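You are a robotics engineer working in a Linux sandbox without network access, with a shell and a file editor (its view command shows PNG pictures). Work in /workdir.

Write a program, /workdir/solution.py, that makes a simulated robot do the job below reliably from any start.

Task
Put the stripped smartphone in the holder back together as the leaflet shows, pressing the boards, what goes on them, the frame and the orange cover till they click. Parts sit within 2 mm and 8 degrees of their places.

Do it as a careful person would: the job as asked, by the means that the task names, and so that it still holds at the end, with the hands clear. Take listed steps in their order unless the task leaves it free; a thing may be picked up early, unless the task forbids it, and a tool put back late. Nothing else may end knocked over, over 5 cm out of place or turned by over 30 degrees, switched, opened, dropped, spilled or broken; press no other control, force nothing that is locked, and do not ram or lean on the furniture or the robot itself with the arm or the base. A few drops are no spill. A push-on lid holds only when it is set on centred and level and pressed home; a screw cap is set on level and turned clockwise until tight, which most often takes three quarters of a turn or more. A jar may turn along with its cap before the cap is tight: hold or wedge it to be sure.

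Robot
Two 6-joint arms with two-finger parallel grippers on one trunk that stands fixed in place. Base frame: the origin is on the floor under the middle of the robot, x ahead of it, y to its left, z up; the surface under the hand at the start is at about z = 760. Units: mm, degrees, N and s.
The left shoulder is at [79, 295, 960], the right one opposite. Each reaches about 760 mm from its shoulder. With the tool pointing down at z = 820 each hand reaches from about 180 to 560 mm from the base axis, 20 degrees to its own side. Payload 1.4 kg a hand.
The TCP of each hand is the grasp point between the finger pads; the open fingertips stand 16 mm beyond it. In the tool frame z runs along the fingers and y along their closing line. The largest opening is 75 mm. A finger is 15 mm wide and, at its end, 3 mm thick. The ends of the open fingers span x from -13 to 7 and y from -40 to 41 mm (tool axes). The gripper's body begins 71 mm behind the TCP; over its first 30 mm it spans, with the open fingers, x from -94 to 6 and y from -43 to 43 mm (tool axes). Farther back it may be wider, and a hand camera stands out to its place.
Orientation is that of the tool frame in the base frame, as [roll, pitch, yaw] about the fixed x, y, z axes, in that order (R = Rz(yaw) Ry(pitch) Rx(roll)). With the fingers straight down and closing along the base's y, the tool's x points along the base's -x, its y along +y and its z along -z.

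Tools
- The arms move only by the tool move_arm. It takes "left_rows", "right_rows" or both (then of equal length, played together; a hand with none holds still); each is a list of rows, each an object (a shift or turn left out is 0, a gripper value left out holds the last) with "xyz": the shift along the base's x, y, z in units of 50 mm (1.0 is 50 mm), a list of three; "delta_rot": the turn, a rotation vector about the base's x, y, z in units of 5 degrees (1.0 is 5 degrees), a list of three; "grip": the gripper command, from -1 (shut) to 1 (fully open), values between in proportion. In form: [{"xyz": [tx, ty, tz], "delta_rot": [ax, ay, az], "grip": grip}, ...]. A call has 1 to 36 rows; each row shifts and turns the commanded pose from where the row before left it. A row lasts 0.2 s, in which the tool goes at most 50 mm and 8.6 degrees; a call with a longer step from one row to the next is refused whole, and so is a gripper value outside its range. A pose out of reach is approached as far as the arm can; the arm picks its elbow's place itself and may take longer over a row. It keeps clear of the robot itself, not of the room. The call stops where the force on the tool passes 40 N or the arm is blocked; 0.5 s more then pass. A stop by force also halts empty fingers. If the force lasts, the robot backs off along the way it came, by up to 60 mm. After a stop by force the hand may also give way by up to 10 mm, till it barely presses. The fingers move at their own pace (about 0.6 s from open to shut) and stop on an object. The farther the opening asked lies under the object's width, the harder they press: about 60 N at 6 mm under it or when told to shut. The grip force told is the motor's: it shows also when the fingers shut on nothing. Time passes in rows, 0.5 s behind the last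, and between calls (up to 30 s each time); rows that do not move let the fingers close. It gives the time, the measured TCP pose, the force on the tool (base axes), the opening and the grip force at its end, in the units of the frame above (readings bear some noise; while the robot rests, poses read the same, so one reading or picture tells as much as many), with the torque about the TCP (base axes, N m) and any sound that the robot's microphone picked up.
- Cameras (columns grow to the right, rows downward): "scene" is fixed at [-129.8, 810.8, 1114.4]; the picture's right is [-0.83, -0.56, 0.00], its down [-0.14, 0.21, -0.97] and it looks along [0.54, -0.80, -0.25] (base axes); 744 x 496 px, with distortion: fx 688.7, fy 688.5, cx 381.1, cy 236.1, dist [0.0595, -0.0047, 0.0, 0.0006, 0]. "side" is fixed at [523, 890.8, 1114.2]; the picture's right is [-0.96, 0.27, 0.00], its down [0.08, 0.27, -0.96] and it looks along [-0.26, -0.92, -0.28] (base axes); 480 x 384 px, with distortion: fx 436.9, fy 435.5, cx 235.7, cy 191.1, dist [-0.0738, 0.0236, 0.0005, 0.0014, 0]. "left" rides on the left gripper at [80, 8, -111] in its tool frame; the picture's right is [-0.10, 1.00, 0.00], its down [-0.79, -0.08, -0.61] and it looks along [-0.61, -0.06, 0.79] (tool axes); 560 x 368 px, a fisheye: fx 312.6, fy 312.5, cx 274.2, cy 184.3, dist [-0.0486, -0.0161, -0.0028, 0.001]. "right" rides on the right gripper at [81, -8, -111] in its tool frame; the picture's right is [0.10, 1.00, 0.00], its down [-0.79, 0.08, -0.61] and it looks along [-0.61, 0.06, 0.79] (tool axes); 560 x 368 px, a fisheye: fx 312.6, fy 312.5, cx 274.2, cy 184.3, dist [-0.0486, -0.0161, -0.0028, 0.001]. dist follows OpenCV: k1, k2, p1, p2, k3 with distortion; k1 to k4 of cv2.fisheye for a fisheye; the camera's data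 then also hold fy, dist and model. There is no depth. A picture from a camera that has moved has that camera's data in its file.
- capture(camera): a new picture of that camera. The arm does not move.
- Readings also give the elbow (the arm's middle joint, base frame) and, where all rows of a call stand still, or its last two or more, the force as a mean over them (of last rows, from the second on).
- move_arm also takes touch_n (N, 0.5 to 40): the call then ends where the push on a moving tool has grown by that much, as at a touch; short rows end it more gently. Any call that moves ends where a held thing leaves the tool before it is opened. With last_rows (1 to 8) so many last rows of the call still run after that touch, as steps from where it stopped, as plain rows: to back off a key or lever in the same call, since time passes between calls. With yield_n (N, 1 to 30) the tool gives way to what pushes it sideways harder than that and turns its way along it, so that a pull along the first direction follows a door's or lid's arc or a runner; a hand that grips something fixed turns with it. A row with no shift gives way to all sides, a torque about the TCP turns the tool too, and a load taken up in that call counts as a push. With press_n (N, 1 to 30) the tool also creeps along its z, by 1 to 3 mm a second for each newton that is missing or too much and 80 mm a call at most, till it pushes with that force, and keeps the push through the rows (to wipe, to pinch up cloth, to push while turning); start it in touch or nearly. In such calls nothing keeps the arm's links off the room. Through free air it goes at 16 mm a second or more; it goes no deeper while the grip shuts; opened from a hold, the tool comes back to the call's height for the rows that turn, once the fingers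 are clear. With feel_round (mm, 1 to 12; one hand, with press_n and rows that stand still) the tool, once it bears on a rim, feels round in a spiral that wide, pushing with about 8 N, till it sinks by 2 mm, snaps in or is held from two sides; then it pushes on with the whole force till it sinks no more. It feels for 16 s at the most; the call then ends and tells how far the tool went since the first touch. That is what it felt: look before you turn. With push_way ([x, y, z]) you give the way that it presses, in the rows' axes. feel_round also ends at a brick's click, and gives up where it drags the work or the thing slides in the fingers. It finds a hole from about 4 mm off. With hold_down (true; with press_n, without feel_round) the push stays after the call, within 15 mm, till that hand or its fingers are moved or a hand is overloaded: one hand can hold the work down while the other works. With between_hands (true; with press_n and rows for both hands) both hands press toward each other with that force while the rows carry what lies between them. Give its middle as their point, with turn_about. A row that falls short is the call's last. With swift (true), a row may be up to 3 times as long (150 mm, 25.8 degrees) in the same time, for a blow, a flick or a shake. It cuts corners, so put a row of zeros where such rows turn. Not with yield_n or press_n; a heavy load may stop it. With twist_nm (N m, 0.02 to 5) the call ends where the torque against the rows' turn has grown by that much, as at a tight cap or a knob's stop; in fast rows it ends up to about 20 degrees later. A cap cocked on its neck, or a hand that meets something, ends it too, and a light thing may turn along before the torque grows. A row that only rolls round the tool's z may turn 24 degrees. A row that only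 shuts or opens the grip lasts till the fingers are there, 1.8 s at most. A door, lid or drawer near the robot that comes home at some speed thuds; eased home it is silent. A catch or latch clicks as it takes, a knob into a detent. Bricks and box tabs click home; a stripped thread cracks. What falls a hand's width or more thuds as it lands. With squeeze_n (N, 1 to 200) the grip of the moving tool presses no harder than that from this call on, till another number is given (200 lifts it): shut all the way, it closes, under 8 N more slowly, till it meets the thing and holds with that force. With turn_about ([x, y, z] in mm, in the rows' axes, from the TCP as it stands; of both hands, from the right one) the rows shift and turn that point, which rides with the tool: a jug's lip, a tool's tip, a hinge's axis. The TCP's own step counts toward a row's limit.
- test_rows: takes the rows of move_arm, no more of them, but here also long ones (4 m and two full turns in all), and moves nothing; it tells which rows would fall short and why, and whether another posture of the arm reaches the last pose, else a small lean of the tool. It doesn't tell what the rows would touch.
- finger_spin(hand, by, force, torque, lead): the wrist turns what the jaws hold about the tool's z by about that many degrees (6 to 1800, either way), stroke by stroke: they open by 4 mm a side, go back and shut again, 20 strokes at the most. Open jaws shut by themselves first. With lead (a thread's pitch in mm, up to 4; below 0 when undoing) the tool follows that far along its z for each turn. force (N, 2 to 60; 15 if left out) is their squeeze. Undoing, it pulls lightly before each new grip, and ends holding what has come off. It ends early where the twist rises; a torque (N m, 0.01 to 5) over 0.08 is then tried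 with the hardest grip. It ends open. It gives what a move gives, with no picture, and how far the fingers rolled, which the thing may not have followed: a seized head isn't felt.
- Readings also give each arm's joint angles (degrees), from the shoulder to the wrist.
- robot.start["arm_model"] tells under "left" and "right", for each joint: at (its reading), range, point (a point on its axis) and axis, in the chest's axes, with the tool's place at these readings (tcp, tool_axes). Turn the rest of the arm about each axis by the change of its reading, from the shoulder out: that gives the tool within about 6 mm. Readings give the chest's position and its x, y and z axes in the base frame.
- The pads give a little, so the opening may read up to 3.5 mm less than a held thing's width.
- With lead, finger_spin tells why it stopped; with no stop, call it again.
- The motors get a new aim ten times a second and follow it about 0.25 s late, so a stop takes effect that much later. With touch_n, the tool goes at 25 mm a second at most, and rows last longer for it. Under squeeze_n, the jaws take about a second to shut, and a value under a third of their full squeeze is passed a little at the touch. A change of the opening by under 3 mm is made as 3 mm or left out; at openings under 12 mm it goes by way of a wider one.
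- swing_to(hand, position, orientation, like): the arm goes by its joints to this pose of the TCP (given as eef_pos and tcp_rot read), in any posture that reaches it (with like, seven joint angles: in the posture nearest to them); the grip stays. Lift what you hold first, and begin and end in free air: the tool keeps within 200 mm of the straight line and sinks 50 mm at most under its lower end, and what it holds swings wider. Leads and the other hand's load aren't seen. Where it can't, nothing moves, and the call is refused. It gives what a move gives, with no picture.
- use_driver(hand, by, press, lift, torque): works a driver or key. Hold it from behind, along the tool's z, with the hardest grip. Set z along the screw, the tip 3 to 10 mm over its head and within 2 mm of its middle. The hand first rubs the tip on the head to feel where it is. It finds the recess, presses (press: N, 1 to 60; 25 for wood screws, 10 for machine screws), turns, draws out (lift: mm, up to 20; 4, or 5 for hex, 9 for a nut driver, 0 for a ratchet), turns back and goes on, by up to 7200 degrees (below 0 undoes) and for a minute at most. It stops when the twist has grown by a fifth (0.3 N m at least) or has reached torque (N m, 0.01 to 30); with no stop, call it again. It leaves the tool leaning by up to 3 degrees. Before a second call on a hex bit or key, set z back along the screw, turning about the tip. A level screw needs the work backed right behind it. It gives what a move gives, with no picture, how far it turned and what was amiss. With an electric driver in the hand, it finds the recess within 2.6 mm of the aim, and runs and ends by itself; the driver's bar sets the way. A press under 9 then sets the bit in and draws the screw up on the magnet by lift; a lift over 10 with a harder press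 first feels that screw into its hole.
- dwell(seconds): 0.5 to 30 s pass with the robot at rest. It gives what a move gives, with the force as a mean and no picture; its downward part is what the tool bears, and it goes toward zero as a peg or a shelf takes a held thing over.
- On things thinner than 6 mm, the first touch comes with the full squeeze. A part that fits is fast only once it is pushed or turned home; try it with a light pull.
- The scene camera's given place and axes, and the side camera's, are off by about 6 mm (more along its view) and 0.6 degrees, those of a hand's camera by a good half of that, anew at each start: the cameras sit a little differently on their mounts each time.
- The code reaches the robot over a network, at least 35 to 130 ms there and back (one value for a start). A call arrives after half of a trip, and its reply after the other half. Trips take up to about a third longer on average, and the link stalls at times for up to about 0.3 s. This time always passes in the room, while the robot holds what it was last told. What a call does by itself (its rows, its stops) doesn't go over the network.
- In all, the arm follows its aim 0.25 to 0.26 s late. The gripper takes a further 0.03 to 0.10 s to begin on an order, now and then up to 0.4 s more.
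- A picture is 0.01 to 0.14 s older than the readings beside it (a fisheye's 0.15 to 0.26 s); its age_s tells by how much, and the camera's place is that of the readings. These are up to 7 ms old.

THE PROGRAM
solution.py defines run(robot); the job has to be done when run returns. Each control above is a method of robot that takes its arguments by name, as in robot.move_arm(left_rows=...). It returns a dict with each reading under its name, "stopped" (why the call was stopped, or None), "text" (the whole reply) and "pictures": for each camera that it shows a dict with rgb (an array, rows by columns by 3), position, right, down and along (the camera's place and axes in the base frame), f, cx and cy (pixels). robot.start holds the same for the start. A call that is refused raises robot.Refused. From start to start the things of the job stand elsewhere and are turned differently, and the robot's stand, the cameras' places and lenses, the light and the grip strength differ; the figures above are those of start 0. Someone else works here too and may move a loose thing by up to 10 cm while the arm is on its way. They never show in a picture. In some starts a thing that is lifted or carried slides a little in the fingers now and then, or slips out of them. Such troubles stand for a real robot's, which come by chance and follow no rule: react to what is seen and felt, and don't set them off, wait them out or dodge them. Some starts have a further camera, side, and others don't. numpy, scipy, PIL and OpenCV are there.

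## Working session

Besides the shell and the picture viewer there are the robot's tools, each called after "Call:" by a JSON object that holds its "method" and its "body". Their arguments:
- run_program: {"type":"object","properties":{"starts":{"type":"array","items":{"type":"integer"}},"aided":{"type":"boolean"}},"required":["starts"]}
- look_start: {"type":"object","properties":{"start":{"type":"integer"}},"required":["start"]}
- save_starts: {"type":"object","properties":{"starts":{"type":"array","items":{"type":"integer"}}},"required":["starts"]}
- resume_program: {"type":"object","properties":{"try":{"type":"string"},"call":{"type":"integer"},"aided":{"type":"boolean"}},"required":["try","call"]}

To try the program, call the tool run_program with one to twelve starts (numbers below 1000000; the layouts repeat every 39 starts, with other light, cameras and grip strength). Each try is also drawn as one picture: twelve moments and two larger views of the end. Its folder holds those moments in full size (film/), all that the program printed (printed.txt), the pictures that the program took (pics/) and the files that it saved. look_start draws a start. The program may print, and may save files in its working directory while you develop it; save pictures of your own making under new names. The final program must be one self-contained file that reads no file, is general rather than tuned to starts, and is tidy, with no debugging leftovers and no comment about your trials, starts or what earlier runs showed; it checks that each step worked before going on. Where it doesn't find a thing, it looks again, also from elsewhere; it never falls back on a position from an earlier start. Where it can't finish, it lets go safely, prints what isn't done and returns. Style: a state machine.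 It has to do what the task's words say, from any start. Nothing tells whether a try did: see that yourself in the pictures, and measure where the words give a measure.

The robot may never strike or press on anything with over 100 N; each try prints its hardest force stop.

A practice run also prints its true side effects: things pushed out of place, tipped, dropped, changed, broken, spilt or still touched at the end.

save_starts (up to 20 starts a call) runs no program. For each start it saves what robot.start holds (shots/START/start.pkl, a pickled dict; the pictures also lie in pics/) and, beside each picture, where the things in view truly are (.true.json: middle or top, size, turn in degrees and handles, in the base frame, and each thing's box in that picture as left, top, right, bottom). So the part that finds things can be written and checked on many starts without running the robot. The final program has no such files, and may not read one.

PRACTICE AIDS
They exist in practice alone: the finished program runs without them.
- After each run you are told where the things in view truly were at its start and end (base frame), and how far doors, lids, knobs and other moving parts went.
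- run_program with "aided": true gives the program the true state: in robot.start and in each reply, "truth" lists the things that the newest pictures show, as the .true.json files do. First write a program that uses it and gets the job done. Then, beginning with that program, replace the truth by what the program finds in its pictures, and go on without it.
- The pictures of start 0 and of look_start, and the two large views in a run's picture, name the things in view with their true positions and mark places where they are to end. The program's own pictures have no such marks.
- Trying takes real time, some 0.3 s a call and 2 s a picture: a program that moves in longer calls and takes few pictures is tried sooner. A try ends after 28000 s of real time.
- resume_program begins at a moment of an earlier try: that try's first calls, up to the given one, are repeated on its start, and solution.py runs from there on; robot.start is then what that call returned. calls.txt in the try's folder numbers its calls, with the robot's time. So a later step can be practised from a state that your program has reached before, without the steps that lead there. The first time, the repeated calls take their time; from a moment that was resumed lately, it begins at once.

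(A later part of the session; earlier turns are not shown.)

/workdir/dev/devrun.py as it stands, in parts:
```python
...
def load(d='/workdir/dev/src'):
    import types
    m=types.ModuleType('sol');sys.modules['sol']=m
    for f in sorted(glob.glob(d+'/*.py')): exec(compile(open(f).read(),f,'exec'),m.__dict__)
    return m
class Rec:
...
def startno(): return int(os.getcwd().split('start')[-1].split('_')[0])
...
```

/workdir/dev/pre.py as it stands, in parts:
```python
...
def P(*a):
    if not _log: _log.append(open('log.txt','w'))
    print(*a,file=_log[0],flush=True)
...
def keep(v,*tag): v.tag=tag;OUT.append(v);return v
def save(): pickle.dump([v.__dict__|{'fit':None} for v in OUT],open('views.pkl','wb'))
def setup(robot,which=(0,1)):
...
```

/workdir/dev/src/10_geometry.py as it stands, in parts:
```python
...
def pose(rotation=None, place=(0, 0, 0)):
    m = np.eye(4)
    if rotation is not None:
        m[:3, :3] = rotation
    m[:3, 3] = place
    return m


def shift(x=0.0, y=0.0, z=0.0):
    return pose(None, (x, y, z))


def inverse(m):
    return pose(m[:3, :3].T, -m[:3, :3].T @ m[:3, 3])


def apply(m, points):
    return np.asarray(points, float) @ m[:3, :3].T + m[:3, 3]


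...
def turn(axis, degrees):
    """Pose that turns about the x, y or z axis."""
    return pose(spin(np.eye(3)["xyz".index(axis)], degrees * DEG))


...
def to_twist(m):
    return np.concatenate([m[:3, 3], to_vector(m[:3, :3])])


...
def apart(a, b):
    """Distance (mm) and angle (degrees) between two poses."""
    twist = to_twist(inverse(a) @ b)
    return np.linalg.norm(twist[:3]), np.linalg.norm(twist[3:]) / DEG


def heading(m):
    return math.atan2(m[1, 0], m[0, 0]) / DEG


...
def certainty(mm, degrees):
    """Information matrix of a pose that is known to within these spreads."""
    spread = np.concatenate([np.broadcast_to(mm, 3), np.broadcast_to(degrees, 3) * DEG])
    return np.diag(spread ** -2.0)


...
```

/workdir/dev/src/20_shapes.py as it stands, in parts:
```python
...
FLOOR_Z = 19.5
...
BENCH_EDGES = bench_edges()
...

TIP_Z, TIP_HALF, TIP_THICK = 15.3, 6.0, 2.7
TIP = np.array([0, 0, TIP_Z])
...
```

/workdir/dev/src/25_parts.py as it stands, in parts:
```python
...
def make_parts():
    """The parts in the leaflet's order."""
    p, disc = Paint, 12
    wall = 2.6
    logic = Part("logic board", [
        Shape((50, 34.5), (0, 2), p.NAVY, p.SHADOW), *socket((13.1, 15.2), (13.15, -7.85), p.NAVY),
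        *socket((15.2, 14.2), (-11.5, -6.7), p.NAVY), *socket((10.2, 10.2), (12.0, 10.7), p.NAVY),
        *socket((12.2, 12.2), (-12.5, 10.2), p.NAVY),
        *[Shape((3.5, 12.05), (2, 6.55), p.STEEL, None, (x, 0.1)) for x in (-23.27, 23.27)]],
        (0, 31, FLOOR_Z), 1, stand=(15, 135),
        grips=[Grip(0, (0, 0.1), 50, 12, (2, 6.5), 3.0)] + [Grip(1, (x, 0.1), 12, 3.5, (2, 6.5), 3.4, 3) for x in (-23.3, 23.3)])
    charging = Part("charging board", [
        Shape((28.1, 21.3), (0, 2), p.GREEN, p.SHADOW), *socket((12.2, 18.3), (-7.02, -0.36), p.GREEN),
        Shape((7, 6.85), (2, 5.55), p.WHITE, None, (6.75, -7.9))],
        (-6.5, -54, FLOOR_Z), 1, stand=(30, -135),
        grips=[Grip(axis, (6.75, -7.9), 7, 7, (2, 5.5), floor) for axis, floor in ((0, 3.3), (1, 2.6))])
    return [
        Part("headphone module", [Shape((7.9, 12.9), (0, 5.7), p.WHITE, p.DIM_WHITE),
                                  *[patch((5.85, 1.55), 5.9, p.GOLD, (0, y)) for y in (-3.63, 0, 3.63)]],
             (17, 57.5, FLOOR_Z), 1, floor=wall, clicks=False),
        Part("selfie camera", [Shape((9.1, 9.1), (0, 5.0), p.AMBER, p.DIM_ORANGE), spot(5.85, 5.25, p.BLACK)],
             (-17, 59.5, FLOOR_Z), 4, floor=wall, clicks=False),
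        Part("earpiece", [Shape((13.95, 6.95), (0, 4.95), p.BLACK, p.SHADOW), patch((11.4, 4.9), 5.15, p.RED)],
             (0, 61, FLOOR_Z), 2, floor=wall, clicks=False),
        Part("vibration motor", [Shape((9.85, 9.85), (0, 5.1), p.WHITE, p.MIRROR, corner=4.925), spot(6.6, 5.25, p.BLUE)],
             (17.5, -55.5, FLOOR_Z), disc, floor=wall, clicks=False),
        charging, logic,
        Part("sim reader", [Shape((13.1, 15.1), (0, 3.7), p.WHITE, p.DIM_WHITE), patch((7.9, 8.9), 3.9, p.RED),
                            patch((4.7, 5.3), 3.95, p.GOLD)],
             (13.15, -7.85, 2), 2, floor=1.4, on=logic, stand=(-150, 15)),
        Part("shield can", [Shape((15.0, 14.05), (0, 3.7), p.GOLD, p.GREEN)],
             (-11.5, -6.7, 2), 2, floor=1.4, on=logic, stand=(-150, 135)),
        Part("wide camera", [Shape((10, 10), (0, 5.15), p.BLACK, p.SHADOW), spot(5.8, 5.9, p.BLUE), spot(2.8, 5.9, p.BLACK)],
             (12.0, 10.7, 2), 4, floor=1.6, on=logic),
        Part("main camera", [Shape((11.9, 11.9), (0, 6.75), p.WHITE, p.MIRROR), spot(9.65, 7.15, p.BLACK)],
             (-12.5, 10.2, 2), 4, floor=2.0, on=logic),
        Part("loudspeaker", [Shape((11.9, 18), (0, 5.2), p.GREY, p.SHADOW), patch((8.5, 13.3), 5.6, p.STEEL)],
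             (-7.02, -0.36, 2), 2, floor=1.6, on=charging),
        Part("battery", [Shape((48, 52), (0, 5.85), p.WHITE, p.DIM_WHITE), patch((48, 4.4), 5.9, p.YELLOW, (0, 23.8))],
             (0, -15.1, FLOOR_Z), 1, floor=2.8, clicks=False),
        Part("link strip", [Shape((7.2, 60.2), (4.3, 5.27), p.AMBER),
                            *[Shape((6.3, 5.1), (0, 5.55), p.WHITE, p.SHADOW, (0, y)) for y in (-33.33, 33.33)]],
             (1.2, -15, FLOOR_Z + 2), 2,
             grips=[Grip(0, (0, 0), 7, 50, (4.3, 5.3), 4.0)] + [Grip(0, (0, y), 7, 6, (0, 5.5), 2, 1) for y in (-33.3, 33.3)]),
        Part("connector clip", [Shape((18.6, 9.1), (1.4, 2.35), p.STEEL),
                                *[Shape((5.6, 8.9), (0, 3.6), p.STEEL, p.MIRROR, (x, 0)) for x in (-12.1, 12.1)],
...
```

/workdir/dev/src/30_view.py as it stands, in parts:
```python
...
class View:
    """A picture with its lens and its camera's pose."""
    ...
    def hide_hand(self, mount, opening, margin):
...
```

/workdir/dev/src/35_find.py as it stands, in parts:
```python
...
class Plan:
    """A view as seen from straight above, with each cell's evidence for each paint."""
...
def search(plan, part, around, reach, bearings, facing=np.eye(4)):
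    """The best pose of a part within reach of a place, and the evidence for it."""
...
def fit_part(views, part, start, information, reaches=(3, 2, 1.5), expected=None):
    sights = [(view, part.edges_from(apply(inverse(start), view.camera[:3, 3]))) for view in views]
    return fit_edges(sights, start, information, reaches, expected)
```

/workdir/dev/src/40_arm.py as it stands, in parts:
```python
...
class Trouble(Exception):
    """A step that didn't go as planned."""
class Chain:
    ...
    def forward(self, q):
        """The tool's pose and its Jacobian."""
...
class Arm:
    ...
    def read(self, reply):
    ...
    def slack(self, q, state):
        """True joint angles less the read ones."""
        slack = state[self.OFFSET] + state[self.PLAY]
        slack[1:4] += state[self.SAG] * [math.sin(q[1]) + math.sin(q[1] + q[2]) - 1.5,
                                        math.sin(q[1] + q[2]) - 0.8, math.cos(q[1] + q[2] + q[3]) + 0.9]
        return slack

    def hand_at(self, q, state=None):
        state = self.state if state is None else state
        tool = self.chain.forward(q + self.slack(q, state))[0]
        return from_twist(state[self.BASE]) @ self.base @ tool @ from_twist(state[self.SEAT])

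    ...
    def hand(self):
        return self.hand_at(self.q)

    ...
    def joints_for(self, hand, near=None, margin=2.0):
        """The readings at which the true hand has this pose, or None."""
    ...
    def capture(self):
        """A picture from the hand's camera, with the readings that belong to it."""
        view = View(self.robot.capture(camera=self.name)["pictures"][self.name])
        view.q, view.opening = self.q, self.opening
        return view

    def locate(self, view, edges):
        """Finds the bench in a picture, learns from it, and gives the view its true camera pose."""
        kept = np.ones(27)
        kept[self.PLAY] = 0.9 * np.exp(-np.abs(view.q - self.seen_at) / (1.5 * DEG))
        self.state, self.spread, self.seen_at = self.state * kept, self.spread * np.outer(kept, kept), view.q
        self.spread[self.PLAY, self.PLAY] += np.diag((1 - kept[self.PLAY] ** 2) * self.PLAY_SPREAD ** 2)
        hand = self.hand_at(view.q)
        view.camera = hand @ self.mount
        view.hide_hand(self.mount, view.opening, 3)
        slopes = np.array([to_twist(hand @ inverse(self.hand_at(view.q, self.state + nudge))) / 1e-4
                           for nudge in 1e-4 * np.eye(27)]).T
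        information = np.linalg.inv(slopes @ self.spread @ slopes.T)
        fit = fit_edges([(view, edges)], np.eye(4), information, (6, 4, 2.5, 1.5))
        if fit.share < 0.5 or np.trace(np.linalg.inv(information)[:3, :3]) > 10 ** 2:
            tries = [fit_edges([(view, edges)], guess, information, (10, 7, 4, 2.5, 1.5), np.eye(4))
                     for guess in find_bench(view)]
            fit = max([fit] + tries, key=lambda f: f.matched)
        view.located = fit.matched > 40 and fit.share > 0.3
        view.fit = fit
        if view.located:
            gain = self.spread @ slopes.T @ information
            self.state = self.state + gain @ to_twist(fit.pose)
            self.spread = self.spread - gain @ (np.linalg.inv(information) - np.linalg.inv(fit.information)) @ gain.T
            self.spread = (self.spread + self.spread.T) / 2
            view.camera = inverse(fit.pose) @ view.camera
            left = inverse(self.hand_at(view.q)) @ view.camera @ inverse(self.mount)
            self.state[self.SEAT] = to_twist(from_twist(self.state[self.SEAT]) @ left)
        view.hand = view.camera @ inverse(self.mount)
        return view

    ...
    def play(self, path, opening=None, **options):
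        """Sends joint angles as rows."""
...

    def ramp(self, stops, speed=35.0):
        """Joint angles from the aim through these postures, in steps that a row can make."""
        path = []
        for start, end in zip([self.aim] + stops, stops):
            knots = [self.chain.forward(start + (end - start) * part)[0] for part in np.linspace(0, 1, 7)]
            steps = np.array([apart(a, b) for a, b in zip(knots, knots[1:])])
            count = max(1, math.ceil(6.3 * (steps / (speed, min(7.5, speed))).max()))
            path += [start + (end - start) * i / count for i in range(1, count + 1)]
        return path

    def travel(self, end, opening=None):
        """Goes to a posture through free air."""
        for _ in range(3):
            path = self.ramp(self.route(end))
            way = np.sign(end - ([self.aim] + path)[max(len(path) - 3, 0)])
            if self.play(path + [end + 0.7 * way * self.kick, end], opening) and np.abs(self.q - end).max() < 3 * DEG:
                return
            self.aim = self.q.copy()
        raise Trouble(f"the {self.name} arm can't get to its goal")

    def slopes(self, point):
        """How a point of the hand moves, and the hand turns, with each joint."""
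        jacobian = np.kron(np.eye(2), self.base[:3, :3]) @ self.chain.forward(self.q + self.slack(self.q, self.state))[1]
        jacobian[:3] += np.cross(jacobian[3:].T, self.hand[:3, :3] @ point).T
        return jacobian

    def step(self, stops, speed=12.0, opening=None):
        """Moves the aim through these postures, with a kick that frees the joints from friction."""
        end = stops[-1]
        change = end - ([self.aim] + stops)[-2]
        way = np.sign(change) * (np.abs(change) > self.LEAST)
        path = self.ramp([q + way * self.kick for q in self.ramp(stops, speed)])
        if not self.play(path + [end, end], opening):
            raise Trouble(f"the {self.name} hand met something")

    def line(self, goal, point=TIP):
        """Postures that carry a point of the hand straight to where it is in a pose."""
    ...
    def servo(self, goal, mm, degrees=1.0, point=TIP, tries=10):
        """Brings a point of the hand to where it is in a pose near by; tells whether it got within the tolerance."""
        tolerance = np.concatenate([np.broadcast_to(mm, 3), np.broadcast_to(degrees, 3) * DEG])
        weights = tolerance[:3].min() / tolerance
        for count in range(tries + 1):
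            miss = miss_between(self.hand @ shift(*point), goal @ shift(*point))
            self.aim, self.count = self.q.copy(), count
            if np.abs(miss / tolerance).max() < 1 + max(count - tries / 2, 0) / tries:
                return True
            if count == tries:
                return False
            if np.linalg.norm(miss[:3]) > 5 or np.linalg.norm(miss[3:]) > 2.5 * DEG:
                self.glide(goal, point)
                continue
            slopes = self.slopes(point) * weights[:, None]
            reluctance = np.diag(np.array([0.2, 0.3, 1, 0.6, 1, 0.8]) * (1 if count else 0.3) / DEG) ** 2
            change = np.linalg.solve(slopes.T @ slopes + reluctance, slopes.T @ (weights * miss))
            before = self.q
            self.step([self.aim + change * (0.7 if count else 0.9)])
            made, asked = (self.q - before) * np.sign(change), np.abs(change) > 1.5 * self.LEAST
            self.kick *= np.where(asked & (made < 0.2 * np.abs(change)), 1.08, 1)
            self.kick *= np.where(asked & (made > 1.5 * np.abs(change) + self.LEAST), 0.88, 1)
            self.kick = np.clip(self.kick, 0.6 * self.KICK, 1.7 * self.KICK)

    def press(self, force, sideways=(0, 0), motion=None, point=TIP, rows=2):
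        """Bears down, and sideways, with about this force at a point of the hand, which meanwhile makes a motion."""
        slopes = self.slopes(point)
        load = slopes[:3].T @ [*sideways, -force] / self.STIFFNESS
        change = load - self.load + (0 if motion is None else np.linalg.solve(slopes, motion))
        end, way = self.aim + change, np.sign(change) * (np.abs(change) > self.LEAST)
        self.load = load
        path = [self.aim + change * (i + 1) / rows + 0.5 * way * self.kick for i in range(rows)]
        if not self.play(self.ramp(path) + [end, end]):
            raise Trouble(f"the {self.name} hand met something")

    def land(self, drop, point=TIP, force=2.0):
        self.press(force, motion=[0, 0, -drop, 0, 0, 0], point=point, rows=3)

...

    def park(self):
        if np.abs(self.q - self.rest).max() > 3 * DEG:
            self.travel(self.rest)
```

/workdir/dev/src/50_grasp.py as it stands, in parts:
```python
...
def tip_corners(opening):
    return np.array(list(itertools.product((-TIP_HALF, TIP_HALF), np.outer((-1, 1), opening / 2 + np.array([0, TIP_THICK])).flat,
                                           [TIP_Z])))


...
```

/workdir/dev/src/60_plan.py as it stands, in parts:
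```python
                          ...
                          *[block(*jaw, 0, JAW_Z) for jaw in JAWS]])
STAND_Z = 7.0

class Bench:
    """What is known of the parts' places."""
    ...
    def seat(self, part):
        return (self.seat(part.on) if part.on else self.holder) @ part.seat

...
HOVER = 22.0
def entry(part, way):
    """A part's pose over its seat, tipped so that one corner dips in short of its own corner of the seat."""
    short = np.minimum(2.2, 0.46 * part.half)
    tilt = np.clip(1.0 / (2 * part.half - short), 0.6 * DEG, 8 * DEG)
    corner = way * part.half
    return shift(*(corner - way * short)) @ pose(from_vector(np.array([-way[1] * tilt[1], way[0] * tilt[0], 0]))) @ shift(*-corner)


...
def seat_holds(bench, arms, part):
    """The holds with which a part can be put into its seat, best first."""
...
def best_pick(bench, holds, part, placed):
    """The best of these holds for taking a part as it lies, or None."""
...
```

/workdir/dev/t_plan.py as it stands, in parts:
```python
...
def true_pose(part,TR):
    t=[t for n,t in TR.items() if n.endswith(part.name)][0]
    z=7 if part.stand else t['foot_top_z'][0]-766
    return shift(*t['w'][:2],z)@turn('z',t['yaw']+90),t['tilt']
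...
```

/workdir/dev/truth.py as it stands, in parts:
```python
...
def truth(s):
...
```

View /tmp/a.png

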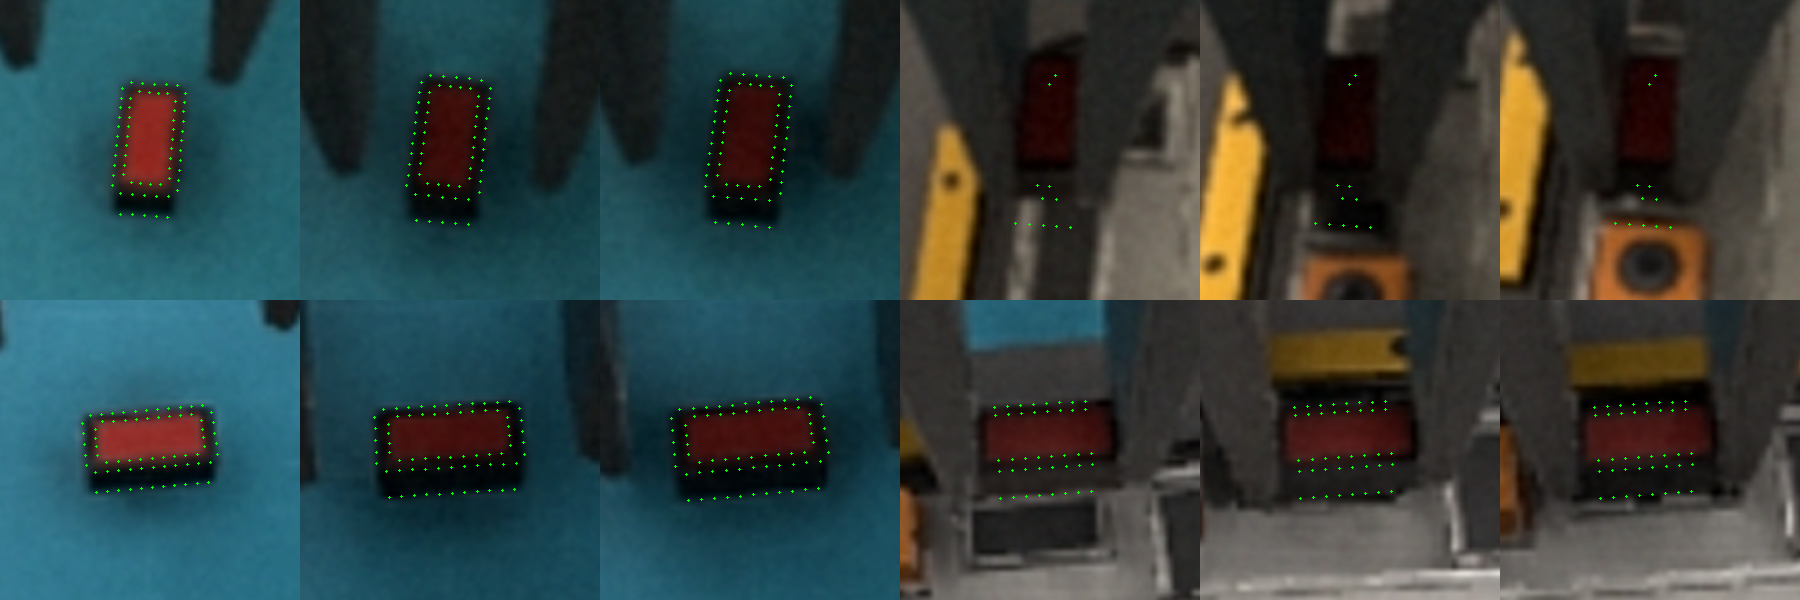

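```bash
cd /workdir; python3 - <<'E'
s=open('dev/src/40_arm.py').read()
a=s.index('    def press(self');b=s.index('    def park(self')
new='''    def land(self, drop, point=TIP):
        """Goes straight down onto what lies this far below, and stays lightly on it."""
        self.aim = self.q.copy()
        self.step(self.line(shift(z=-drop - 3.5) @ self.hand, point), 3.0)
        self.load = self.aim - self.q

    def bear(self, forces, point=TIP, stops=None, **options):
        """Presses with these forces in turn at a point of the hand, which meanwhile passes through postures."""
        anchor, path = self.aim - self.load - self.q, []
        for force, q in zip(forces, stops or [self.q] * len(forces)):
            self.load = self.slopes(point, q)[:3].T @ force / self.STIFFNESS
            path.append(anchor + q + self.load)
        if not self.play(self.ramp(path) + path[-1:], **options):
            raise Trouble(f"the {self.name} hand met something")

    def lift(self, rise, opening=None):
        """Stops pressing and rises straight."""
        self.load = np.zeros(6)
        self.step(self.line(shift(z=rise) @ self.hand), 8, opening, self.ramp([self.q]) + [self.q])

    def grip(self, opening, squeeze):
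        self.play([self.aim] * (2 + min(5, int(abs(opening - self.opening) / 3))), opening, squeeze_n=squeeze)

'''
s=s[:a]+new+s[b:]
s=s.replace('''    def slopes(self, point):
        """How a point of the hand moves, and the hand turns, with each joint."""
        jacobian = np.kron(np.eye(2), self.base[:3, :3]) @ self.chain.forward(self.q + self.slack(self.q, self.state))[1]
        jacobian[:3] += np.cross(jacobian[3:].T, self.hand[:3, :3] @ point).T
        return jacobian

    def step(self, stops, speed=12.0, opening=None):
        """Moves the aim through these postures, with a kick that frees the joints from friction."""
        end = stops[-1]
        change = end - ([self.aim] + stops)[-2]
        way = np.sign(change) * (np.abs(change) > self.LEAST)
        path = self.ramp([q + way * self.kick for q in self.ramp(stops, speed)])
        if not self.play(path + [end, end], opening):
''','''    def slopes(self, point, q):
        """How a point of the hand moves, and the hand turns, with each joint."""
        jacobian = np.kron(np.eye(2), self.base[:3, :3]) @ self.chain.forward(q + self.slack(q, self.state))[1]
        jacobian[:3] += np.cross(jacobian[3:].T, self.hand_at(q)[:3, :3] @ point).T
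        return jacobian

    def step(self, stops, speed=12.0, opening=None, first=()):
        """Moves through these postures, with a kick that frees the joints from friction."""
        end = stops[-1]
        change = end - ([self.q] + stops)[-2]
        way = np.sign(change) * (np.abs(change) > self.LEAST)
        path = self.ramp([*first, *(q + way * self.kick for q in self.ramp(stops, speed, self.q))])
        if not self.play(path + [end, end], opening):
''')
s=s.replace('''    def ramp(self, stops, speed=35.0):
        """Joint angles from the aim through these postures, in steps that a row can make."""
        path = []
        for start, end in zip([self.aim] + stops, stops):''','''    def ramp(self, stops, speed=35.0, start=None):
        """Joint angles from the aim through these postures, in steps that a row can make."""
        path = []
        for start, end in zip([self.aim if start is None else start] + stops, stops):''')
s=s.replace("slopes = self.slopes(point) * weights[:, None]","slopes = self.slopes(point, self.q) * weights[:, None]")
s=s.replace('''            if self.play(path + [end + 0.7 * way * self.kick, end], opening) and np.abs(self.q - end).max() < 3 * DEG:
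                return
''','''            went = self.play(path + [end + 0.7 * way * self.kick, end], opening)
            if went and np.all(np.array(apart(self.hand, self.hand_at(end))) < (14, 3)):
                return
''')
s=s.replace('''    def locate(self, view, edges):
        """Finds the bench in a picture, learns from it, and gives the view its true camera pose."""
''','''    def locate(self, view, edges):
        """Finds the bench in a picture, learns from it, and gives the view its true camera pose."""
        if self.load.any():     # a hand that presses is bent, and teaches nothing
            known = self.state.copy(), self.spread.copy(), self.seen_at, self.load
            self.load = np.zeros(6)
            self.spread[self.PLAY, self.PLAY] += np.diag((2 * self.PLAY_SPREAD) ** 2)
            self.locate(view, edges)
            self.state, self.spread, self.seen_at, self.load = known
            return view
''')
open('dev/src/40_arm.py','w').write(s)
s=open('dev/src/60_plan.py').read()
s=s.replace("tilt = np.clip(1.0 / (2 * part.half - short), 0.6 * DEG, 8 * DEG)","tilt = np.clip(1.1 / (2 * part.half - short), np.minimum(2.6 * DEG, 1.6 / part.half), 8 * DEG)")
s=s.replace("STAND_Z = 7.0","STAND_Z = 6.8")
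open('dev/src/60_plan.py','w').write(s)
s=open('dev/src/25_parts.py').read()
s=s.replace("(-6.5, -54, FLOOR_Z)","(-5.6, -53.5, FLOOR_Z)").replace("(0, 31, FLOOR_Z)","(0, 30.7, FLOOR_Z)")
s=s.replace("floor=1.4, on=logic, stand","floor=1.8, on=logic, stand").replace("4, floor=1.6, on=logic)","4, floor=2.4, on=logic)").replace("4, floor=2.0, on=logic)","4, floor=3.4, on=logic)").replace("2, floor=1.6, on=charging","2, floor=2.3, on=charging")
open('dev/src/25_parts.py','w').write(s)
s=open('dev/src/20_shapes.py').read()
s=s.replace("TIP_Z, TIP_HALF, TIP_THICK = 15.3,","TIP_Z, TIP_HALF, TIP_THICK = 15.9,")
open('dev/src/20_shapes.py','w').write(s)
E
sed -i 's/z=7 if part.stand/z=6.8 if part.stand/' dev/t_plan.py
cat > solution.py <<'E'
import sys; sys.path.insert(0,'/workdir/dev')
from pre import *
from t_plan import true_pose
def tw(m): return to_twist(m)*[1,1,1,57.3,57.3,57.3]
LISTS={32:['vibra','charging','loudsp'],4:['logic','shield','wide'],28:['headph','battery','mid fr'],10:['earp','logic','main'],1:['headph','selfie','battery'],8:['vibra','charging','loudsp'],
 5:['selfie','logic','sim'],30:['earp','logic','shield']}
def fit_held(views,part,grasp,ex):
    ax=grasp.grip.axis;sp=np.array([1.2,1.2,.25]);sp[ax]=.3;an=np.array([.6,.6,.8]);an[ax]=1.5
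    along=np.eye(3)[1-ax]
    T=[fit_part(views,part,ex@shift(*(d*along)),certainty(sp,an),(2,1.5,1.5),ex) for d in (0,-1.2,1.2,-2.4,2.4)]
    return max(T,key=lambda f:f.matched*(1-.02*np.linalg.norm((inverse(ex)@f.pose)[:3,3])**2))
def run(robot):
    robot=devrun.Rec(robot); s=devrun.startno(); TR=truth(s)
    arms=setup(robot);b=Bench();var=s
    for p in b.parts: b.poses[p]=true_pose(p,TR)[0]
    def see(a,part,p,info,frozen=False,reach=6):
        v=a.capture()
        if frozen: v.hand=a.hand;v.camera=v.hand@a.mount;v.hide_hand(a.mount,v.opening,2)
        else: a.locate(v,BENCH_EDGES)
        keep(v,a.name,part.name)
        plan=Plan(v,p[:3,3],part.radius+30,.5 if part.radius<20 else 1)
        sc,q=search(plan,part,p[:3,3],reach,heading(p)+np.array([-8,0,8]))
        f=fit_part([v],part,q,info);v.part=f.pose
        return f,sc
    for part in b.parts:
      if not any(part.name.startswith(n) for n in LISTS[s]): continue
      if part.on and part.on not in b.seated: continue
      try:
        name=part.name;h=best_pick(b,seat_holds(b,arms,part),part,b.poses[part])
        if not h or true_pose(part,TR)[1]: P(name,'no plan');continue
        a,g,p,op=h.arm,h.grasp,h.turned,h.opening;w=g.grip.width;goal=b.seat(part);z0=0 if part.stand else p[2,3]
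        for o in arms:
            if o is not a: o.park()
        P(name,a.name,'bearing',round(heading(g.hand@FINGERS_DOWN)),'lean',g.lean,'t',robot.t)
        wide=min(75,max(op,2*part.half[g.grip.axis]+2*abs(g.grip.middle[g.grip.axis])+22)) if part.stand else op
        a.travel(a.joints_for(shift(z=HOVER)@p@g.hand),wide)
        info=certainty([2,2,.1],[.2,.2,8])
        f,sc=see(a,part,p,info);p=f.pose
        if sc<1: P('  not there',sc);continue
        a.servo(shift(z=5)@p@g.hand,(1.5,1.5,2.5))
        f,sc=see(a,part,p,info,False,3);p=shift(*f.pose[:3,3])@turn('z',heading(f.pose))
        low=lambda: apply(a.hand,tip_corners(wide))[:,2].min()-z0
        a.land(low());z1=low();a.bear([[0,0,-3],[0,0,-6]]);z=low();P('  touch',round(z1,2),round(z,2),a.force,a.q/DEG)
        p=shift(z=z+.5)@p;a.lift((p@g.hand)[2,3]-a.hand[2,3]+.5,op)
        f,sc=see(a,part,p,info,True,3);p=shift(*f.pose[:3,3])@turn('z',heading(f.pose))
        ok=a.servo(p@g.hand,(1.2,1.2,.45),1.5);P('  at grasp',ok,a.count,tw(inverse(p@g.hand)@a.hand))
        before=inverse(a.hand)@p
        a.grip(0,45);P('  shut',a.opening,tw(inverse(p@g.hand)@a.hand));a.lift(HOVER)
        if a.opening<w-3: P('  empty');continue
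        HV=[]
        def inhand(v):
            u=View.__new__(View);u.__dict__.update(v.__dict__);u.camera=a.mount;u.hide_hand(a.mount,v.opening,1);HV.append(u)
        inhand(a.capture())
        ex=inverse(g.hand);ex[[0,2],3]=before[[0,2],3]
        f=fit_held(HV,part,g,ex);held=f.pose;P('  held',round(f.share,2),tw(inverse(ex)@held),'vs plan',tw(g.hand@held))
        pt=held[:3,3];del b.poses[part]
        def rel():
            v=a.locate(a.capture(),BENCH_EDGES);keep(v,a.name,part.name);v.part=v.hand@held;inhand(v)
            return tw(inverse(goal)@v.hand@held)
        tip=lambda:(inverse(goal)@a.hand@held)[:3,3]
        a.travel(a.joints_for(shift(z=12)@goal@g.hand));rel();snap=False;P('  q',a.q/DEG,'t',robot.t)
        n=4
        for k in range(n):
            var+=1;N,F=((4,5),(5,7),(3,5))[var%3]
            way=h.ways[k%len(h.ways)];c=np.r_[way*part.half,0];tilted=goal@entry(part,way)
            a.servo(shift(z=5)@tilted@inverse(held),(1.5,1.5,2),point=apply(held,c));rel()
            f=fit_held(HV[-2:],part,g,held);P('   held',round(f.share,2),tw(inverse(held)@f.pose)[:3]);held=f.pose
            pc=apply(held,c);at=lambda:apply(inverse(goal)@a.hand,pc)-c
            a.servo(shift(z=3.7)@tilted@inverse(held),(.7,.7,1.2),.7,point=pc);hv=at()
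            a.land(hv[2],pc);L=[at()]
            side=np.zeros(2)
            for ax in ((0,1),(1,0))[k%2]:
                FF=[]
                for u in (0,.4,.6,.8,1,1):
                    side[ax]=way[ax]*F*u;FF.append(np.r_[side,-N])
                side[ax]=way[ax]*1.2;FF.append(np.r_[side,-N])
                a.bear(FF,pc);L.append(at()*np.r_[way,1])
            sn=rel()
            P('  way',way,(N,F),a.count,'hover',hv*np.r_[way,1],'landed',L[0]*np.r_[way,1],'drag',*L[1:],'seen',sn[:3]*np.r_[way,1])
            lv=pose(goal[:3,:3],apply(a.hand,pc)-goal[:3,:3]@c-[0,0,.5])@inverse(held)
            stops=a.line(lv,pc);a.bear([np.r_[way*1.2,-N]]*len(stops),pc,stops)
            e=rel();z=tip();hd=a.reply.get('heard')
            a.bear([np.r_[-way*u,-3] for u in (0,1.5,3,3)],pt);wig=(tip()-z)*np.r_[way,1];hd=hd or a.reply.get('heard')
            P('     level',e,'wiggle',wig,hd)
            if hd: snap=True;break
            if part.clicks and k>=n-2 and np.abs(e[:2]).max()<2:
                a.bear([[0,0,-u] for u in (4,8,12,16,20,24,26)],pt);P('  press',a.force,a.reply.get('heard'),tip())
                if a.reply.get('heard'): break
            if k<n-1: a.lift(6)
        a.bear([[0,0,-1.5]],pt);a.grip(w+2.5,10);P('  opened',a.opening-w);a.lift(15);a.grip(min(75,w+40),45)
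        f,sc=see(a,part,goal,certainty([1,1,1],[3,3,3]),reach=1.5);P('  final',round(sc,2),round(f.share,2),tw(inverse(goal)@f.pose),'t',robot.t)
        b.poses[part]=goal;b.seated.append(part)
      except Trouble as e: P('trouble',e);break
      save()
    for a in arms: a.park()
E
cat > /tmp/chk.py <<'E'
import sys; sys.path.insert(0,'/workdir/dev')
from pre import *
print('ok')
E
python3 /tmp/chk.py
```

```text
ok
```

Call:
{"method": "run_program", "body": {"starts": [32,4,28,10,1,8,5,30]}}

```text
start 32: the program ran to its end; ended at 441 s after 311 calls; force stops 0; side effects: none; picture: runs/021_start32/film.png
truly, at the start (base frame, mm): earpiece middle [338.0, -252.0, 769.0], turned -101.0 degrees; selfie camera middle [452.0, -255.0, 769.0], turned 55.0 degrees; headphone module middle [205.0, -109.0, 763.0], turned -156.0 degrees; vibration motor middle [356.0, -220.0, 769.0], turned 75.0 degrees; slim battery middle [291.0, -315.0, 769.0], turned 171.0 degrees; logic board middle [425.0, 75.0, 776.0], turned -90.0 degrees; charging board middle [440.0, -195.0, 776.0], turned -90.0 degrees; main camera middle [350.0, 208.0, 769.0], turned -33.0 degrees; wide camera middle [486.0, 210.0, 769.0], turned 26.0 degrees; shield can middle [260.0, 75.0, 775.0], turned -90.0 degrees; sim reader middle [260.0, -45.0, 775.0], turned -90.0 degrees; loudspeaker middle [322.0, 19.0, 769.0], turned 98.0 degrees; link strip middle [218.0, -163.0, 766.0], turned -126.0 degrees; connector clip middle [313.0, -135.0, 775.0], turned -90.0 degrees; mid frame middle [261.0, 214.0, 771.0], turned 59.0 degrees; rear cover middle [410.0, -363.0, 771.0], turned 34.0 degrees
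truly, at the end (base frame, mm): earpiece middle [338.0, -252.0, 769.0], turned -101.0 degrees; selfie camera middle [452.0, -255.0, 769.0], turned 55.0 degrees; headphone module middle [205.0, -109.0, 763.0], turned -156.0 degrees; vibration motor middle [428.0, -114.0, 788.0], turned -90.0 degrees; slim battery middle [291.0, -315.0, 769.0], turned 171.0 degrees; logic board middle [425.0, 75.0, 776.0], turned -90.0 degrees; charging board middle [395.0, -81.0, 789.0], turned -90.0 degrees; main camera middle [350.0, 208.0, 769.0], turned -33.0 degrees; wide camera middle [486.0, 210.0, 769.0], turned 26.0 degrees; shield can middle [260.0, 75.0, 775.0], turned -90.0 degrees; sim reader middle [260.0, -45.0, 775.0], turned -90.0 degrees; loudspeaker middle [399.0, -116.0, 788.0], turned 90.0 degrees; link strip middle [218.0, -163.0, 766.0], turned -126.0 degrees; connector clip middle [313.0, -135.0, 775.0], turned -90.0 degrees; mid frame middle [261.0, 214.0, 771.0], turned 59.0 degrees; rear cover middle [410.0, -363.0, 771.0], turned 34.0 degrees

start 4: the program ran to its end; ended at 305 s after 218 calls; force stops 0; side effects: none; picture: runs/021_start4/film.png
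truly, at the start (base frame, mm): earpiece middle [239.0, -95.0, 769.0], turned 141.0 degrees; selfie camera middle [259.0, 274.0, 769.0], turned -8.0 degrees; headphone module middle [242.0, 89.0, 769.0], turned 87.0 degrees; vibration motor middle [347.0, -72.0, 769.0], turned 177.0 degrees; slim battery middle [242.0, -5.0, 769.0], turned 69.0 degrees; logic board middle [425.0, 225.0, 776.0], turned -90.0 degrees; charging board middle [440.0, -45.0, 776.0], turned -90.0 degrees; main camera middle [298.0, -102.0, 769.0], turned 30.0 degrees; wide camera middle [329.0, 406.0, 769.0], turned 25.0 degrees; shield can middle [260.0, 225.0, 775.0], turned -90.0 degrees; sim reader middle [260.0, 105.0, 775.0], turned -90.0 degrees; loudspeaker middle [332.0, 226.0, 769.0], turned -19.0 degrees; link strip middle [389.0, -254.0, 763.0], turned -16.0 degrees; connector clip middle [313.0, 15.0, 775.0], turned -90.0 degrees; mid frame middle [282.0, 339.0, 771.0], turned 14.0 degrees; rear cover middle [424.0, -132.0, 771.0], turned 8.0 degrees
truly, at the end (base frame, mm): earpiece middle [239.0, -95.0, 769.0], turned 141.0 degrees; selfie camera middle [259.0, 274.0, 769.0], turned -8.0 degrees; headphone module middle [242.0, 89.0, 769.0], turned 87.0 degrees; vibration motor middle [347.0, -72.0, 769.0], turned 177.0 degrees; slim battery middle [242.0, -5.0, 769.0], turned 69.0 degrees; logic board middle [410.0, 121.0, 788.0], turned -90.0 degrees; charging board middle [440.0, -45.0, 776.0], turned -90.0 degrees; main camera middle [298.0, -102.0, 769.0], turned 30.0 degrees; wide camera middle [422.0, 131.0, 790.0], turned -90.0 degrees; shield can middle [398.0, 112.0, 789.0], turned -90.0 degrees; sim reader middle [260.0, 105.0, 775.0], turned -90.0 degrees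; loudspeaker middle [332.0, 226.0, 769.0], turned -19.0 degrees; link strip middle [389.0, -254.0, 763.0], turned -16.0 degrees; connector clip middle [313.0, 15.0, 775.0], turned -90.0 degrees; mid frame middle [282.0, 339.0, 771.0], turned 14.0 degrees; rear cover middle [424.0, -132.0, 771.0], turned 8.0 degrees

start 28: the program ran to its end; ended at 368 s after 269 calls; force stops 0; side effects: none; picture: runs/021_start28/film.png
truly, at the start (base frame, mm): earpiece middle [463.0, 388.0, 769.0], turned 111.0 degrees; selfie camera middle [287.0, -125.0, 769.0], turned 155.0 degrees; headphone module middle [223.0, 280.0, 769.0], turned -97.0 degrees; vibration motor middle [274.0, 286.0, 769.0], turned -44.0 degrees; slim battery middle [245.0, 15.0, 769.0], turned 140.0 degrees; logic board middle [425.0, 225.0, 776.0], turned -90.0 degrees; charging board middle [440.0, -45.0, 776.0], turned -90.0 degrees; main camera middle [335.0, 230.0, 769.0], turned -177.0 degrees; wide camera middle [238.0, 342.0, 769.0], turned -141.0 degrees; shield can middle [260.0, 225.0, 775.0], turned -90.0 degrees; sim reader middle [260.0, 105.0, 775.0], turned -90.0 degrees; loudspeaker middle [381.0, -100.0, 769.0], turned 119.0 degrees; link strip middle [341.0, 13.0, 769.0], turned 94.0 degrees; connector clip middle [313.0, 15.0, 775.0], turned -90.0 degrees; mid frame middle [354.0, 408.0, 771.0], turned -60.0 degrees; rear cover middle [458.0, -207.0, 771.0], turned -119.0 degrees
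truly, at the end (base frame, mm): earpiece middle [463.0, 388.0, 769.0], turned 111.0 degrees; selfie camera middle [287.0, -125.0, 769.0], turned 155.0 degrees; headphone module middle [427.0, 148.0, 788.0], turned -91.0 degrees; vibration motor middle [274.0, 286.0, 769.0], turned -44.0 degrees; slim battery middle [410.0, 75.0, 788.0], turned -90.0 degrees; logic board middle [425.0, 225.0, 776.0], turned -90.0 degrees; charging board middle [440.0, -45.0, 776.0], turned -90.0 degrees; main camera middle [335.0, 230.0, 769.0], turned -177.0 degrees; wide camera middle [238.0, 342.0, 769.0], turned -141.0 degrees; shield can middle [260.0, 225.0, 775.0], turned -90.0 degrees; sim reader middle [260.0, 105.0, 775.0], turned -90.0 degrees; loudspeaker middle [381.0, -100.0, 769.0], turned 119.0 degrees; link strip middle [341.0, 13.0, 769.0], turned 94.0 degrees; connector clip middle [313.0, 15.0, 775.0], turned -90.0 degrees; mid frame middle [409.0, 94.0, 792.0], turned -89.0 degrees; rear cover middle [458.0, -207.0, 771.0], turned -119.0 degrees

start 10: the program ran to its end; ended at 181 s after 118 calls; force stops 0; side effects: none; picture: runs/021_start10/film.png
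truly, at the start (base frame, mm): earpiece middle [468.0, 273.0, 769.0], turned -139.0 degrees; selfie camera middle [352.0, 0.0, 769.0], turned 159.0 degrees; headphone module middle [402.0, 139.0, 769.0], turned -16.0 degrees; vibration motor middle [309.0, 100.0, 769.0], turned 55.0 degrees; slim battery middle [285.0, -214.0, 769.0], turned -70.0 degrees; logic board middle [475.0, 125.0, 776.0], turned -90.0 degrees; charging board middle [490.0, -145.0, 776.0], turned -90.0 degrees; main camera middle [276.0, 123.0, 769.0], turned 68.0 degrees; wide camera middle [461.0, 168.0, 769.0], turned 142.0 degrees; shield can middle [310.0, 125.0, 775.0], turned -90.0 degrees; sim reader middle [310.0, 5.0, 775.0], turned -90.0 degrees; loudspeaker middle [518.0, 118.0, 769.0], turned -83.0 degrees; link strip middle [380.0, -283.0, 769.0], turned -86.0 degrees; connector clip middle [363.0, -85.0, 775.0], turned -90.0 degrees; mid frame middle [352.0, 263.0, 771.0], turned 158.0 degrees; rear cover middle [450.0, -255.0, 771.0], turned -90.0 degrees
truly, at the end (base frame, mm): earpiece middle [459.0, 51.0, 789.0], turned -89.0 degrees; selfie camera middle [352.0, 0.0, 769.0], turned 159.0 degrees; headphone module middle [402.0, 139.0, 769.0], turned -16.0 degrees; vibration motor middle [309.0, 100.0, 769.0], turned 55.0 degrees; slim battery middle [285.0, -214.0, 769.0], turned -70.0 degrees; logic board middle [475.0, 125.0, 776.0], turned -90.0 degrees; charging board middle [490.0, -145.0, 776.0], turned -90.0 degrees; main camera middle [276.0, 123.0, 769.0], turned 68.0 degrees; wide camera middle [461.0, 168.0, 769.0], turned 142.0 degrees; shield can middle [310.0, 125.0, 775.0], turned -90.0 degrees; sim reader middle [310.0, 5.0, 775.0], turned -90.0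 degrees; loudspeaker middle [518.0, 118.0, 769.0], turned -84.0 degrees; link strip middle [380.0, -283.0, 769.0], turned -86.0 degrees; connector clip middle [363.0, -85.0, 775.0], turned -90.0 degrees; mid frame middle [352.0, 263.0, 771.0], turned 158.0 degrees; rear cover middle [450.0, -255.0, 771.0], turned -90.0 degrees

start 1: the program ran to its end; ended at 362 s after 263 calls; force stops 0; side effects: none; picture: runs/021_start1/film.png
truly, at the start (base frame, mm): earpiece middle [578.0, 23.0, 769.0], turned 29.0 degrees; selfie camera middle [580.0, 136.0, 769.0], turned -137.0 degrees; headphone module middle [416.0, -3.0, 769.0], turned -114.0 degrees; vibration motor middle [326.0, 218.0, 769.0], turned -169.0 degrees; slim battery middle [347.0, -63.0, 769.0], turned -174.0 degrees; logic board middle [525.0, 225.0, 776.0], turned -90.0 degrees; charging board middle [540.0, -45.0, 776.0], turned -90.0 degrees; main camera middle [365.0, 255.0, 769.0], turned 62.0 degrees; wide camera middle [432.0, 260.0, 769.0], turned 174.0 degrees; shield can middle [360.0, 225.0, 775.0], turned -90.0 degrees; sim reader middle [360.0, 105.0, 775.0], turned -90.0 degrees; loudspeaker middle [569.0, -141.0, 769.0], turned 120.0 degrees; link strip middle [407.0, -88.0, 769.0], turned 84.0 degrees; connector clip middle [413.0, 15.0, 775.0], turned -90.0 degrees; mid frame middle [516.0, 355.0, 771.0], turned -56.0 degrees; rear cover middle [481.0, -211.0, 771.0], turned 93.0 degrees
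truly, at the end (base frame, mm): earpiece middle [578.0, 23.0, 769.0], turned 29.0 degrees; selfie camera middle [493.0, 150.0, 788.0], turned 90.0 degrees; headphone module middle [527.0, 148.0, 788.0], turned -90.0 degrees; vibration motor middle [326.0, 218.0, 769.0], turned -169.0 degrees; slim battery middle [510.0, 75.0, 788.0], turned -90.0 degrees; logic board middle [525.0, 225.0, 776.0], turned -90.0 degrees; charging board middle [540.0, -45.0, 776.0], turned -90.0 degrees; main camera middle [365.0, 255.0, 769.0], turned 62.0 degrees; wide camera middle [432.0, 260.0, 769.0], turned 174.0 degrees; shield can middle [360.0, 225.0, 775.0], turned -90.0 degrees; sim reader middle [360.0, 105.0, 775.0], turned -90.0 degrees; loudspeaker middle [569.0, -141.0, 769.0], turned 120.0 degrees; link strip middle [407.0, -88.0, 769.0], turned 84.0 degrees; connector clip middle [413.0, 10.0, 770.0], turned -32.0 degrees; mid frame middle [516.0, 355.0, 771.0], turned -56.0 degrees; rear cover middle [481.0, -211.0, 771.0], turned 93.0 degrees

start 8: the program ran to its end; ended at 271 s after 180 calls; force stops 0; side effects: ph charge is still touched; picture: runs/021_start8/film.png
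truly, at the start (base frame, mm): earpiece middle [406.0, 50.0, 769.0], turned -177.0 degrees; selfie camera middle [418.0, -153.0, 769.0], turned 40.0 degrees; headphone module middle [448.0, -155.0, 769.0], turned -63.0 degrees; vibration motor middle [433.0, 287.0, 769.0], turned -117.0 degrees; slim battery middle [380.0, -82.0, 769.0], turned 138.0 degrees; logic board middle [575.0, 225.0, 776.0], turned -90.0 degrees; charging board middle [590.0, -45.0, 776.0], turned -90.0 degrees; main camera middle [478.0, 315.0, 769.0], turned -17.0 degrees; wide camera middle [406.0, 302.0, 769.0], turned 130.0 degrees; shield can middle [410.0, 225.0, 775.0], turned -90.0 degrees; sim reader middle [410.0, 105.0, 775.0], turned -90.0 degrees; loudspeaker middle [463.0, 98.0, 769.0], turned 119.0 degrees; link strip middle [367.0, 45.0, 766.0], turned 103.0 degrees; connector clip middle [463.0, 15.0, 775.0], turned -90.0 degrees; mid frame middle [587.0, 392.0, 771.0], turned -90.0 degrees; rear cover middle [555.0, -215.0, 771.0], turned 86.0 degrees
truly, at the end (base frame, mm): earpiece middle [406.0, 50.0, 769.0], turned -177.0 degrees; selfie camera middle [418.0, -153.0, 769.0], turned 40.0 degrees; headphone module middle [448.0, -155.0, 769.0], turned -63.0 degrees; vibration motor middle [573.0, 15.0, 788.0], turned -102.0 degrees; slim battery middle [380.0, -82.0, 769.0], turned 138.0 degrees; logic board middle [575.0, 225.0, 776.0], turned -90.0 degrees; charging board middle [263.0, -335.0, 994.0], turned -16.0 degrees; main camera middle [478.0, 315.0, 769.0], turned -17.0 degrees; wide camera middle [406.0, 302.0, 769.0], turned 130.0 degrees; shield can middle [410.0, 225.0, 775.0], turned -90.0 degrees; sim reader middle [410.0, 105.0, 775.0], turned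 -90.0 degrees; loudspeaker middle [463.0, 98.0, 769.0], turned 119.0 degrees; link strip middle [367.0, 45.0, 766.0], turned 103.0 degrees; connector clip middle [463.0, 15.0, 775.0], turned -90.0 degrees; mid frame middle [587.0, 392.0, 771.0], turned -90.0 degrees; rear cover middle [555.0, -215.0, 771.0], turned 86.0 degrees

start 5: the program ran to its end; ended at 188 s after 130 calls; force stops 0; side effects: ph logic is still touched; picture: runs/021_start5/film.png
truly, at the start (base frame, mm): earpiece middle [399.0, 136.0, 769.0], turned -82.0 degrees; selfie camera middle [390.0, 23.0, 769.0], turned -38.0 degrees; headphone module middle [591.0, 99.0, 769.0], turned 37.0 degrees; vibration motor middle [483.0, 110.0, 769.0], turned 39.0 degrees; slim battery middle [401.0, -228.0, 769.0], turned 119.0 degrees; logic board middle [575.0, 125.0, 776.0], turned -90.0 degrees; charging board middle [590.0, -145.0, 776.0], turned -90.0 degrees; main camera middle [448.0, 114.0, 769.0], turned -175.0 degrees; wide camera middle [502.0, -1.0, 769.0], turned 92.0 degrees; shield can middle [410.0, 125.0, 775.0], turned -90.0 degrees; sim reader middle [410.0, 5.0, 775.0], turned -90.0 degrees; loudspeaker middle [358.0, -138.0, 763.0], turned -28.0 degrees; link strip middle [431.0, -132.0, 769.0], turned 14.0 degrees; connector clip middle [463.0, -85.0, 775.0], turned -90.0 degrees; mid frame middle [513.0, 207.0, 771.0], turned -158.0 degrees; rear cover middle [537.0, -261.0, 771.0], turned -112.0 degrees
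truly, at the end (base frame, mm): earpiece middle [399.0, 136.0, 769.0], turned -82.0 degrees; selfie camera middle [418.0, 71.0, 769.0], turned -35.0 degrees; headphone module middle [591.0, 99.0, 769.0], turned 37.0 degrees; vibration motor middle [483.0, 110.0, 769.0], turned 39.0 degrees; slim battery middle [401.0, -228.0, 769.0], turned 119.0 degrees; logic board middle [275.0, 341.0, 981.0], turned -171.0 degrees; charging board middle [590.0, -145.0, 776.0], turned -90.0 degrees; main camera middle [448.0, 114.0, 769.0], turned -175.0 degrees; wide camera middle [502.0, -1.0, 769.0], turned 92.0 degrees; shield can middle [410.0, 125.0, 775.0], turned -90.0 degrees; sim reader middle [410.0, 5.0, 775.0], turned -90.0 degrees; loudspeaker middle [358.0, -138.0, 763.0], turned -28.0 degrees; link strip middle [431.0, -132.0, 769.0], turned 14.0 degrees; connector clip middle [463.0, -85.0, 775.0], turned -90.0 degrees; mid frame middle [513.0, 207.0, 771.0], turned -158.0 degrees; rear cover middle [537.0, -261.0, 771.0], turned -112.0 degrees

start 30: the program ran to its end; ended at 254 s after 188 calls; force stops 0; side effects: ph logic is still touched; picture: runs/021_start30/film.png
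truly, at the start (base frame, mm): earpiece middle [512.0, 275.0, 769.0], turned -111.0 degrees; selfie camera middle [645.0, 293.0, 769.0], turned -176.0 degrees; headphone module middle [484.0, 270.0, 769.0], turned 169.0 degrees; vibration motor middle [475.0, 35.0, 769.0], turned 45.0 degrees; slim battery middle [628.0, -168.0, 769.0], turned -154.0 degrees; logic board middle [625.0, 225.0, 776.0], turned -90.0 degrees; charging board middle [640.0, -45.0, 776.0], turned -90.0 degrees; main camera middle [431.0, 35.0, 769.0], turned -47.0 degrees; wide camera middle [603.0, -47.0, 769.0], turned -170.0 degrees; shield can middle [460.0, 225.0, 775.0], turned -90.0 degrees; sim reader middle [460.0, 105.0, 775.0], turned -90.0 degrees; loudspeaker middle [423.0, 86.0, 769.0], turned 53.0 degrees; link strip middle [446.0, 309.0, 766.0], turned -155.0 degrees; connector clip middle [513.0, 15.0, 775.0], turned -90.0 degrees; mid frame middle [561.0, 414.0, 771.0], turned 14.0 degrees; rear cover middle [489.0, -166.0, 771.0], turned -42.0 degrees
truly, at the end (base frame, mm): earpiece middle [610.0, 151.0, 788.0], turned -90.0 degrees; selfie camera middle [645.0, 293.0, 769.0], turned -176.0 degrees; headphone module middle [484.0, 270.0, 769.0], turned 169.0 degrees; vibration motor middle [475.0, 35.0, 769.0], turned 45.0 degrees; slim battery middle [628.0, -168.0, 769.0], turned -154.0 degrees; logic board middle [281.0, 345.0, 969.0], turned -79.0 degrees; charging board middle [640.0, -45.0, 776.0], turned -90.0 degrees; main camera middle [431.0, 35.0, 769.0], turned -47.0 degrees; wide camera middle [603.0, -47.0, 769.0], turned -170.0 degrees; shield can middle [460.0, 225.0, 775.0], turned -90.0 degrees; sim reader middle [460.0, 105.0, 775.0], turned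 -90.0 degrees; loudspeaker middle [423.0, 86.0, 769.0], turned 53.0 degrees; link strip middle [445.0, 309.0, 766.0], turned -155.0 degrees; connector clip middle [513.0, 15.0, 775.0], turned -90.0 degrees; mid frame middle [561.0, 414.0, 771.0], turned 14.0 degrees; rear cover middle [489.0, -166.0, 771.0], turned -42.0 degrees
```

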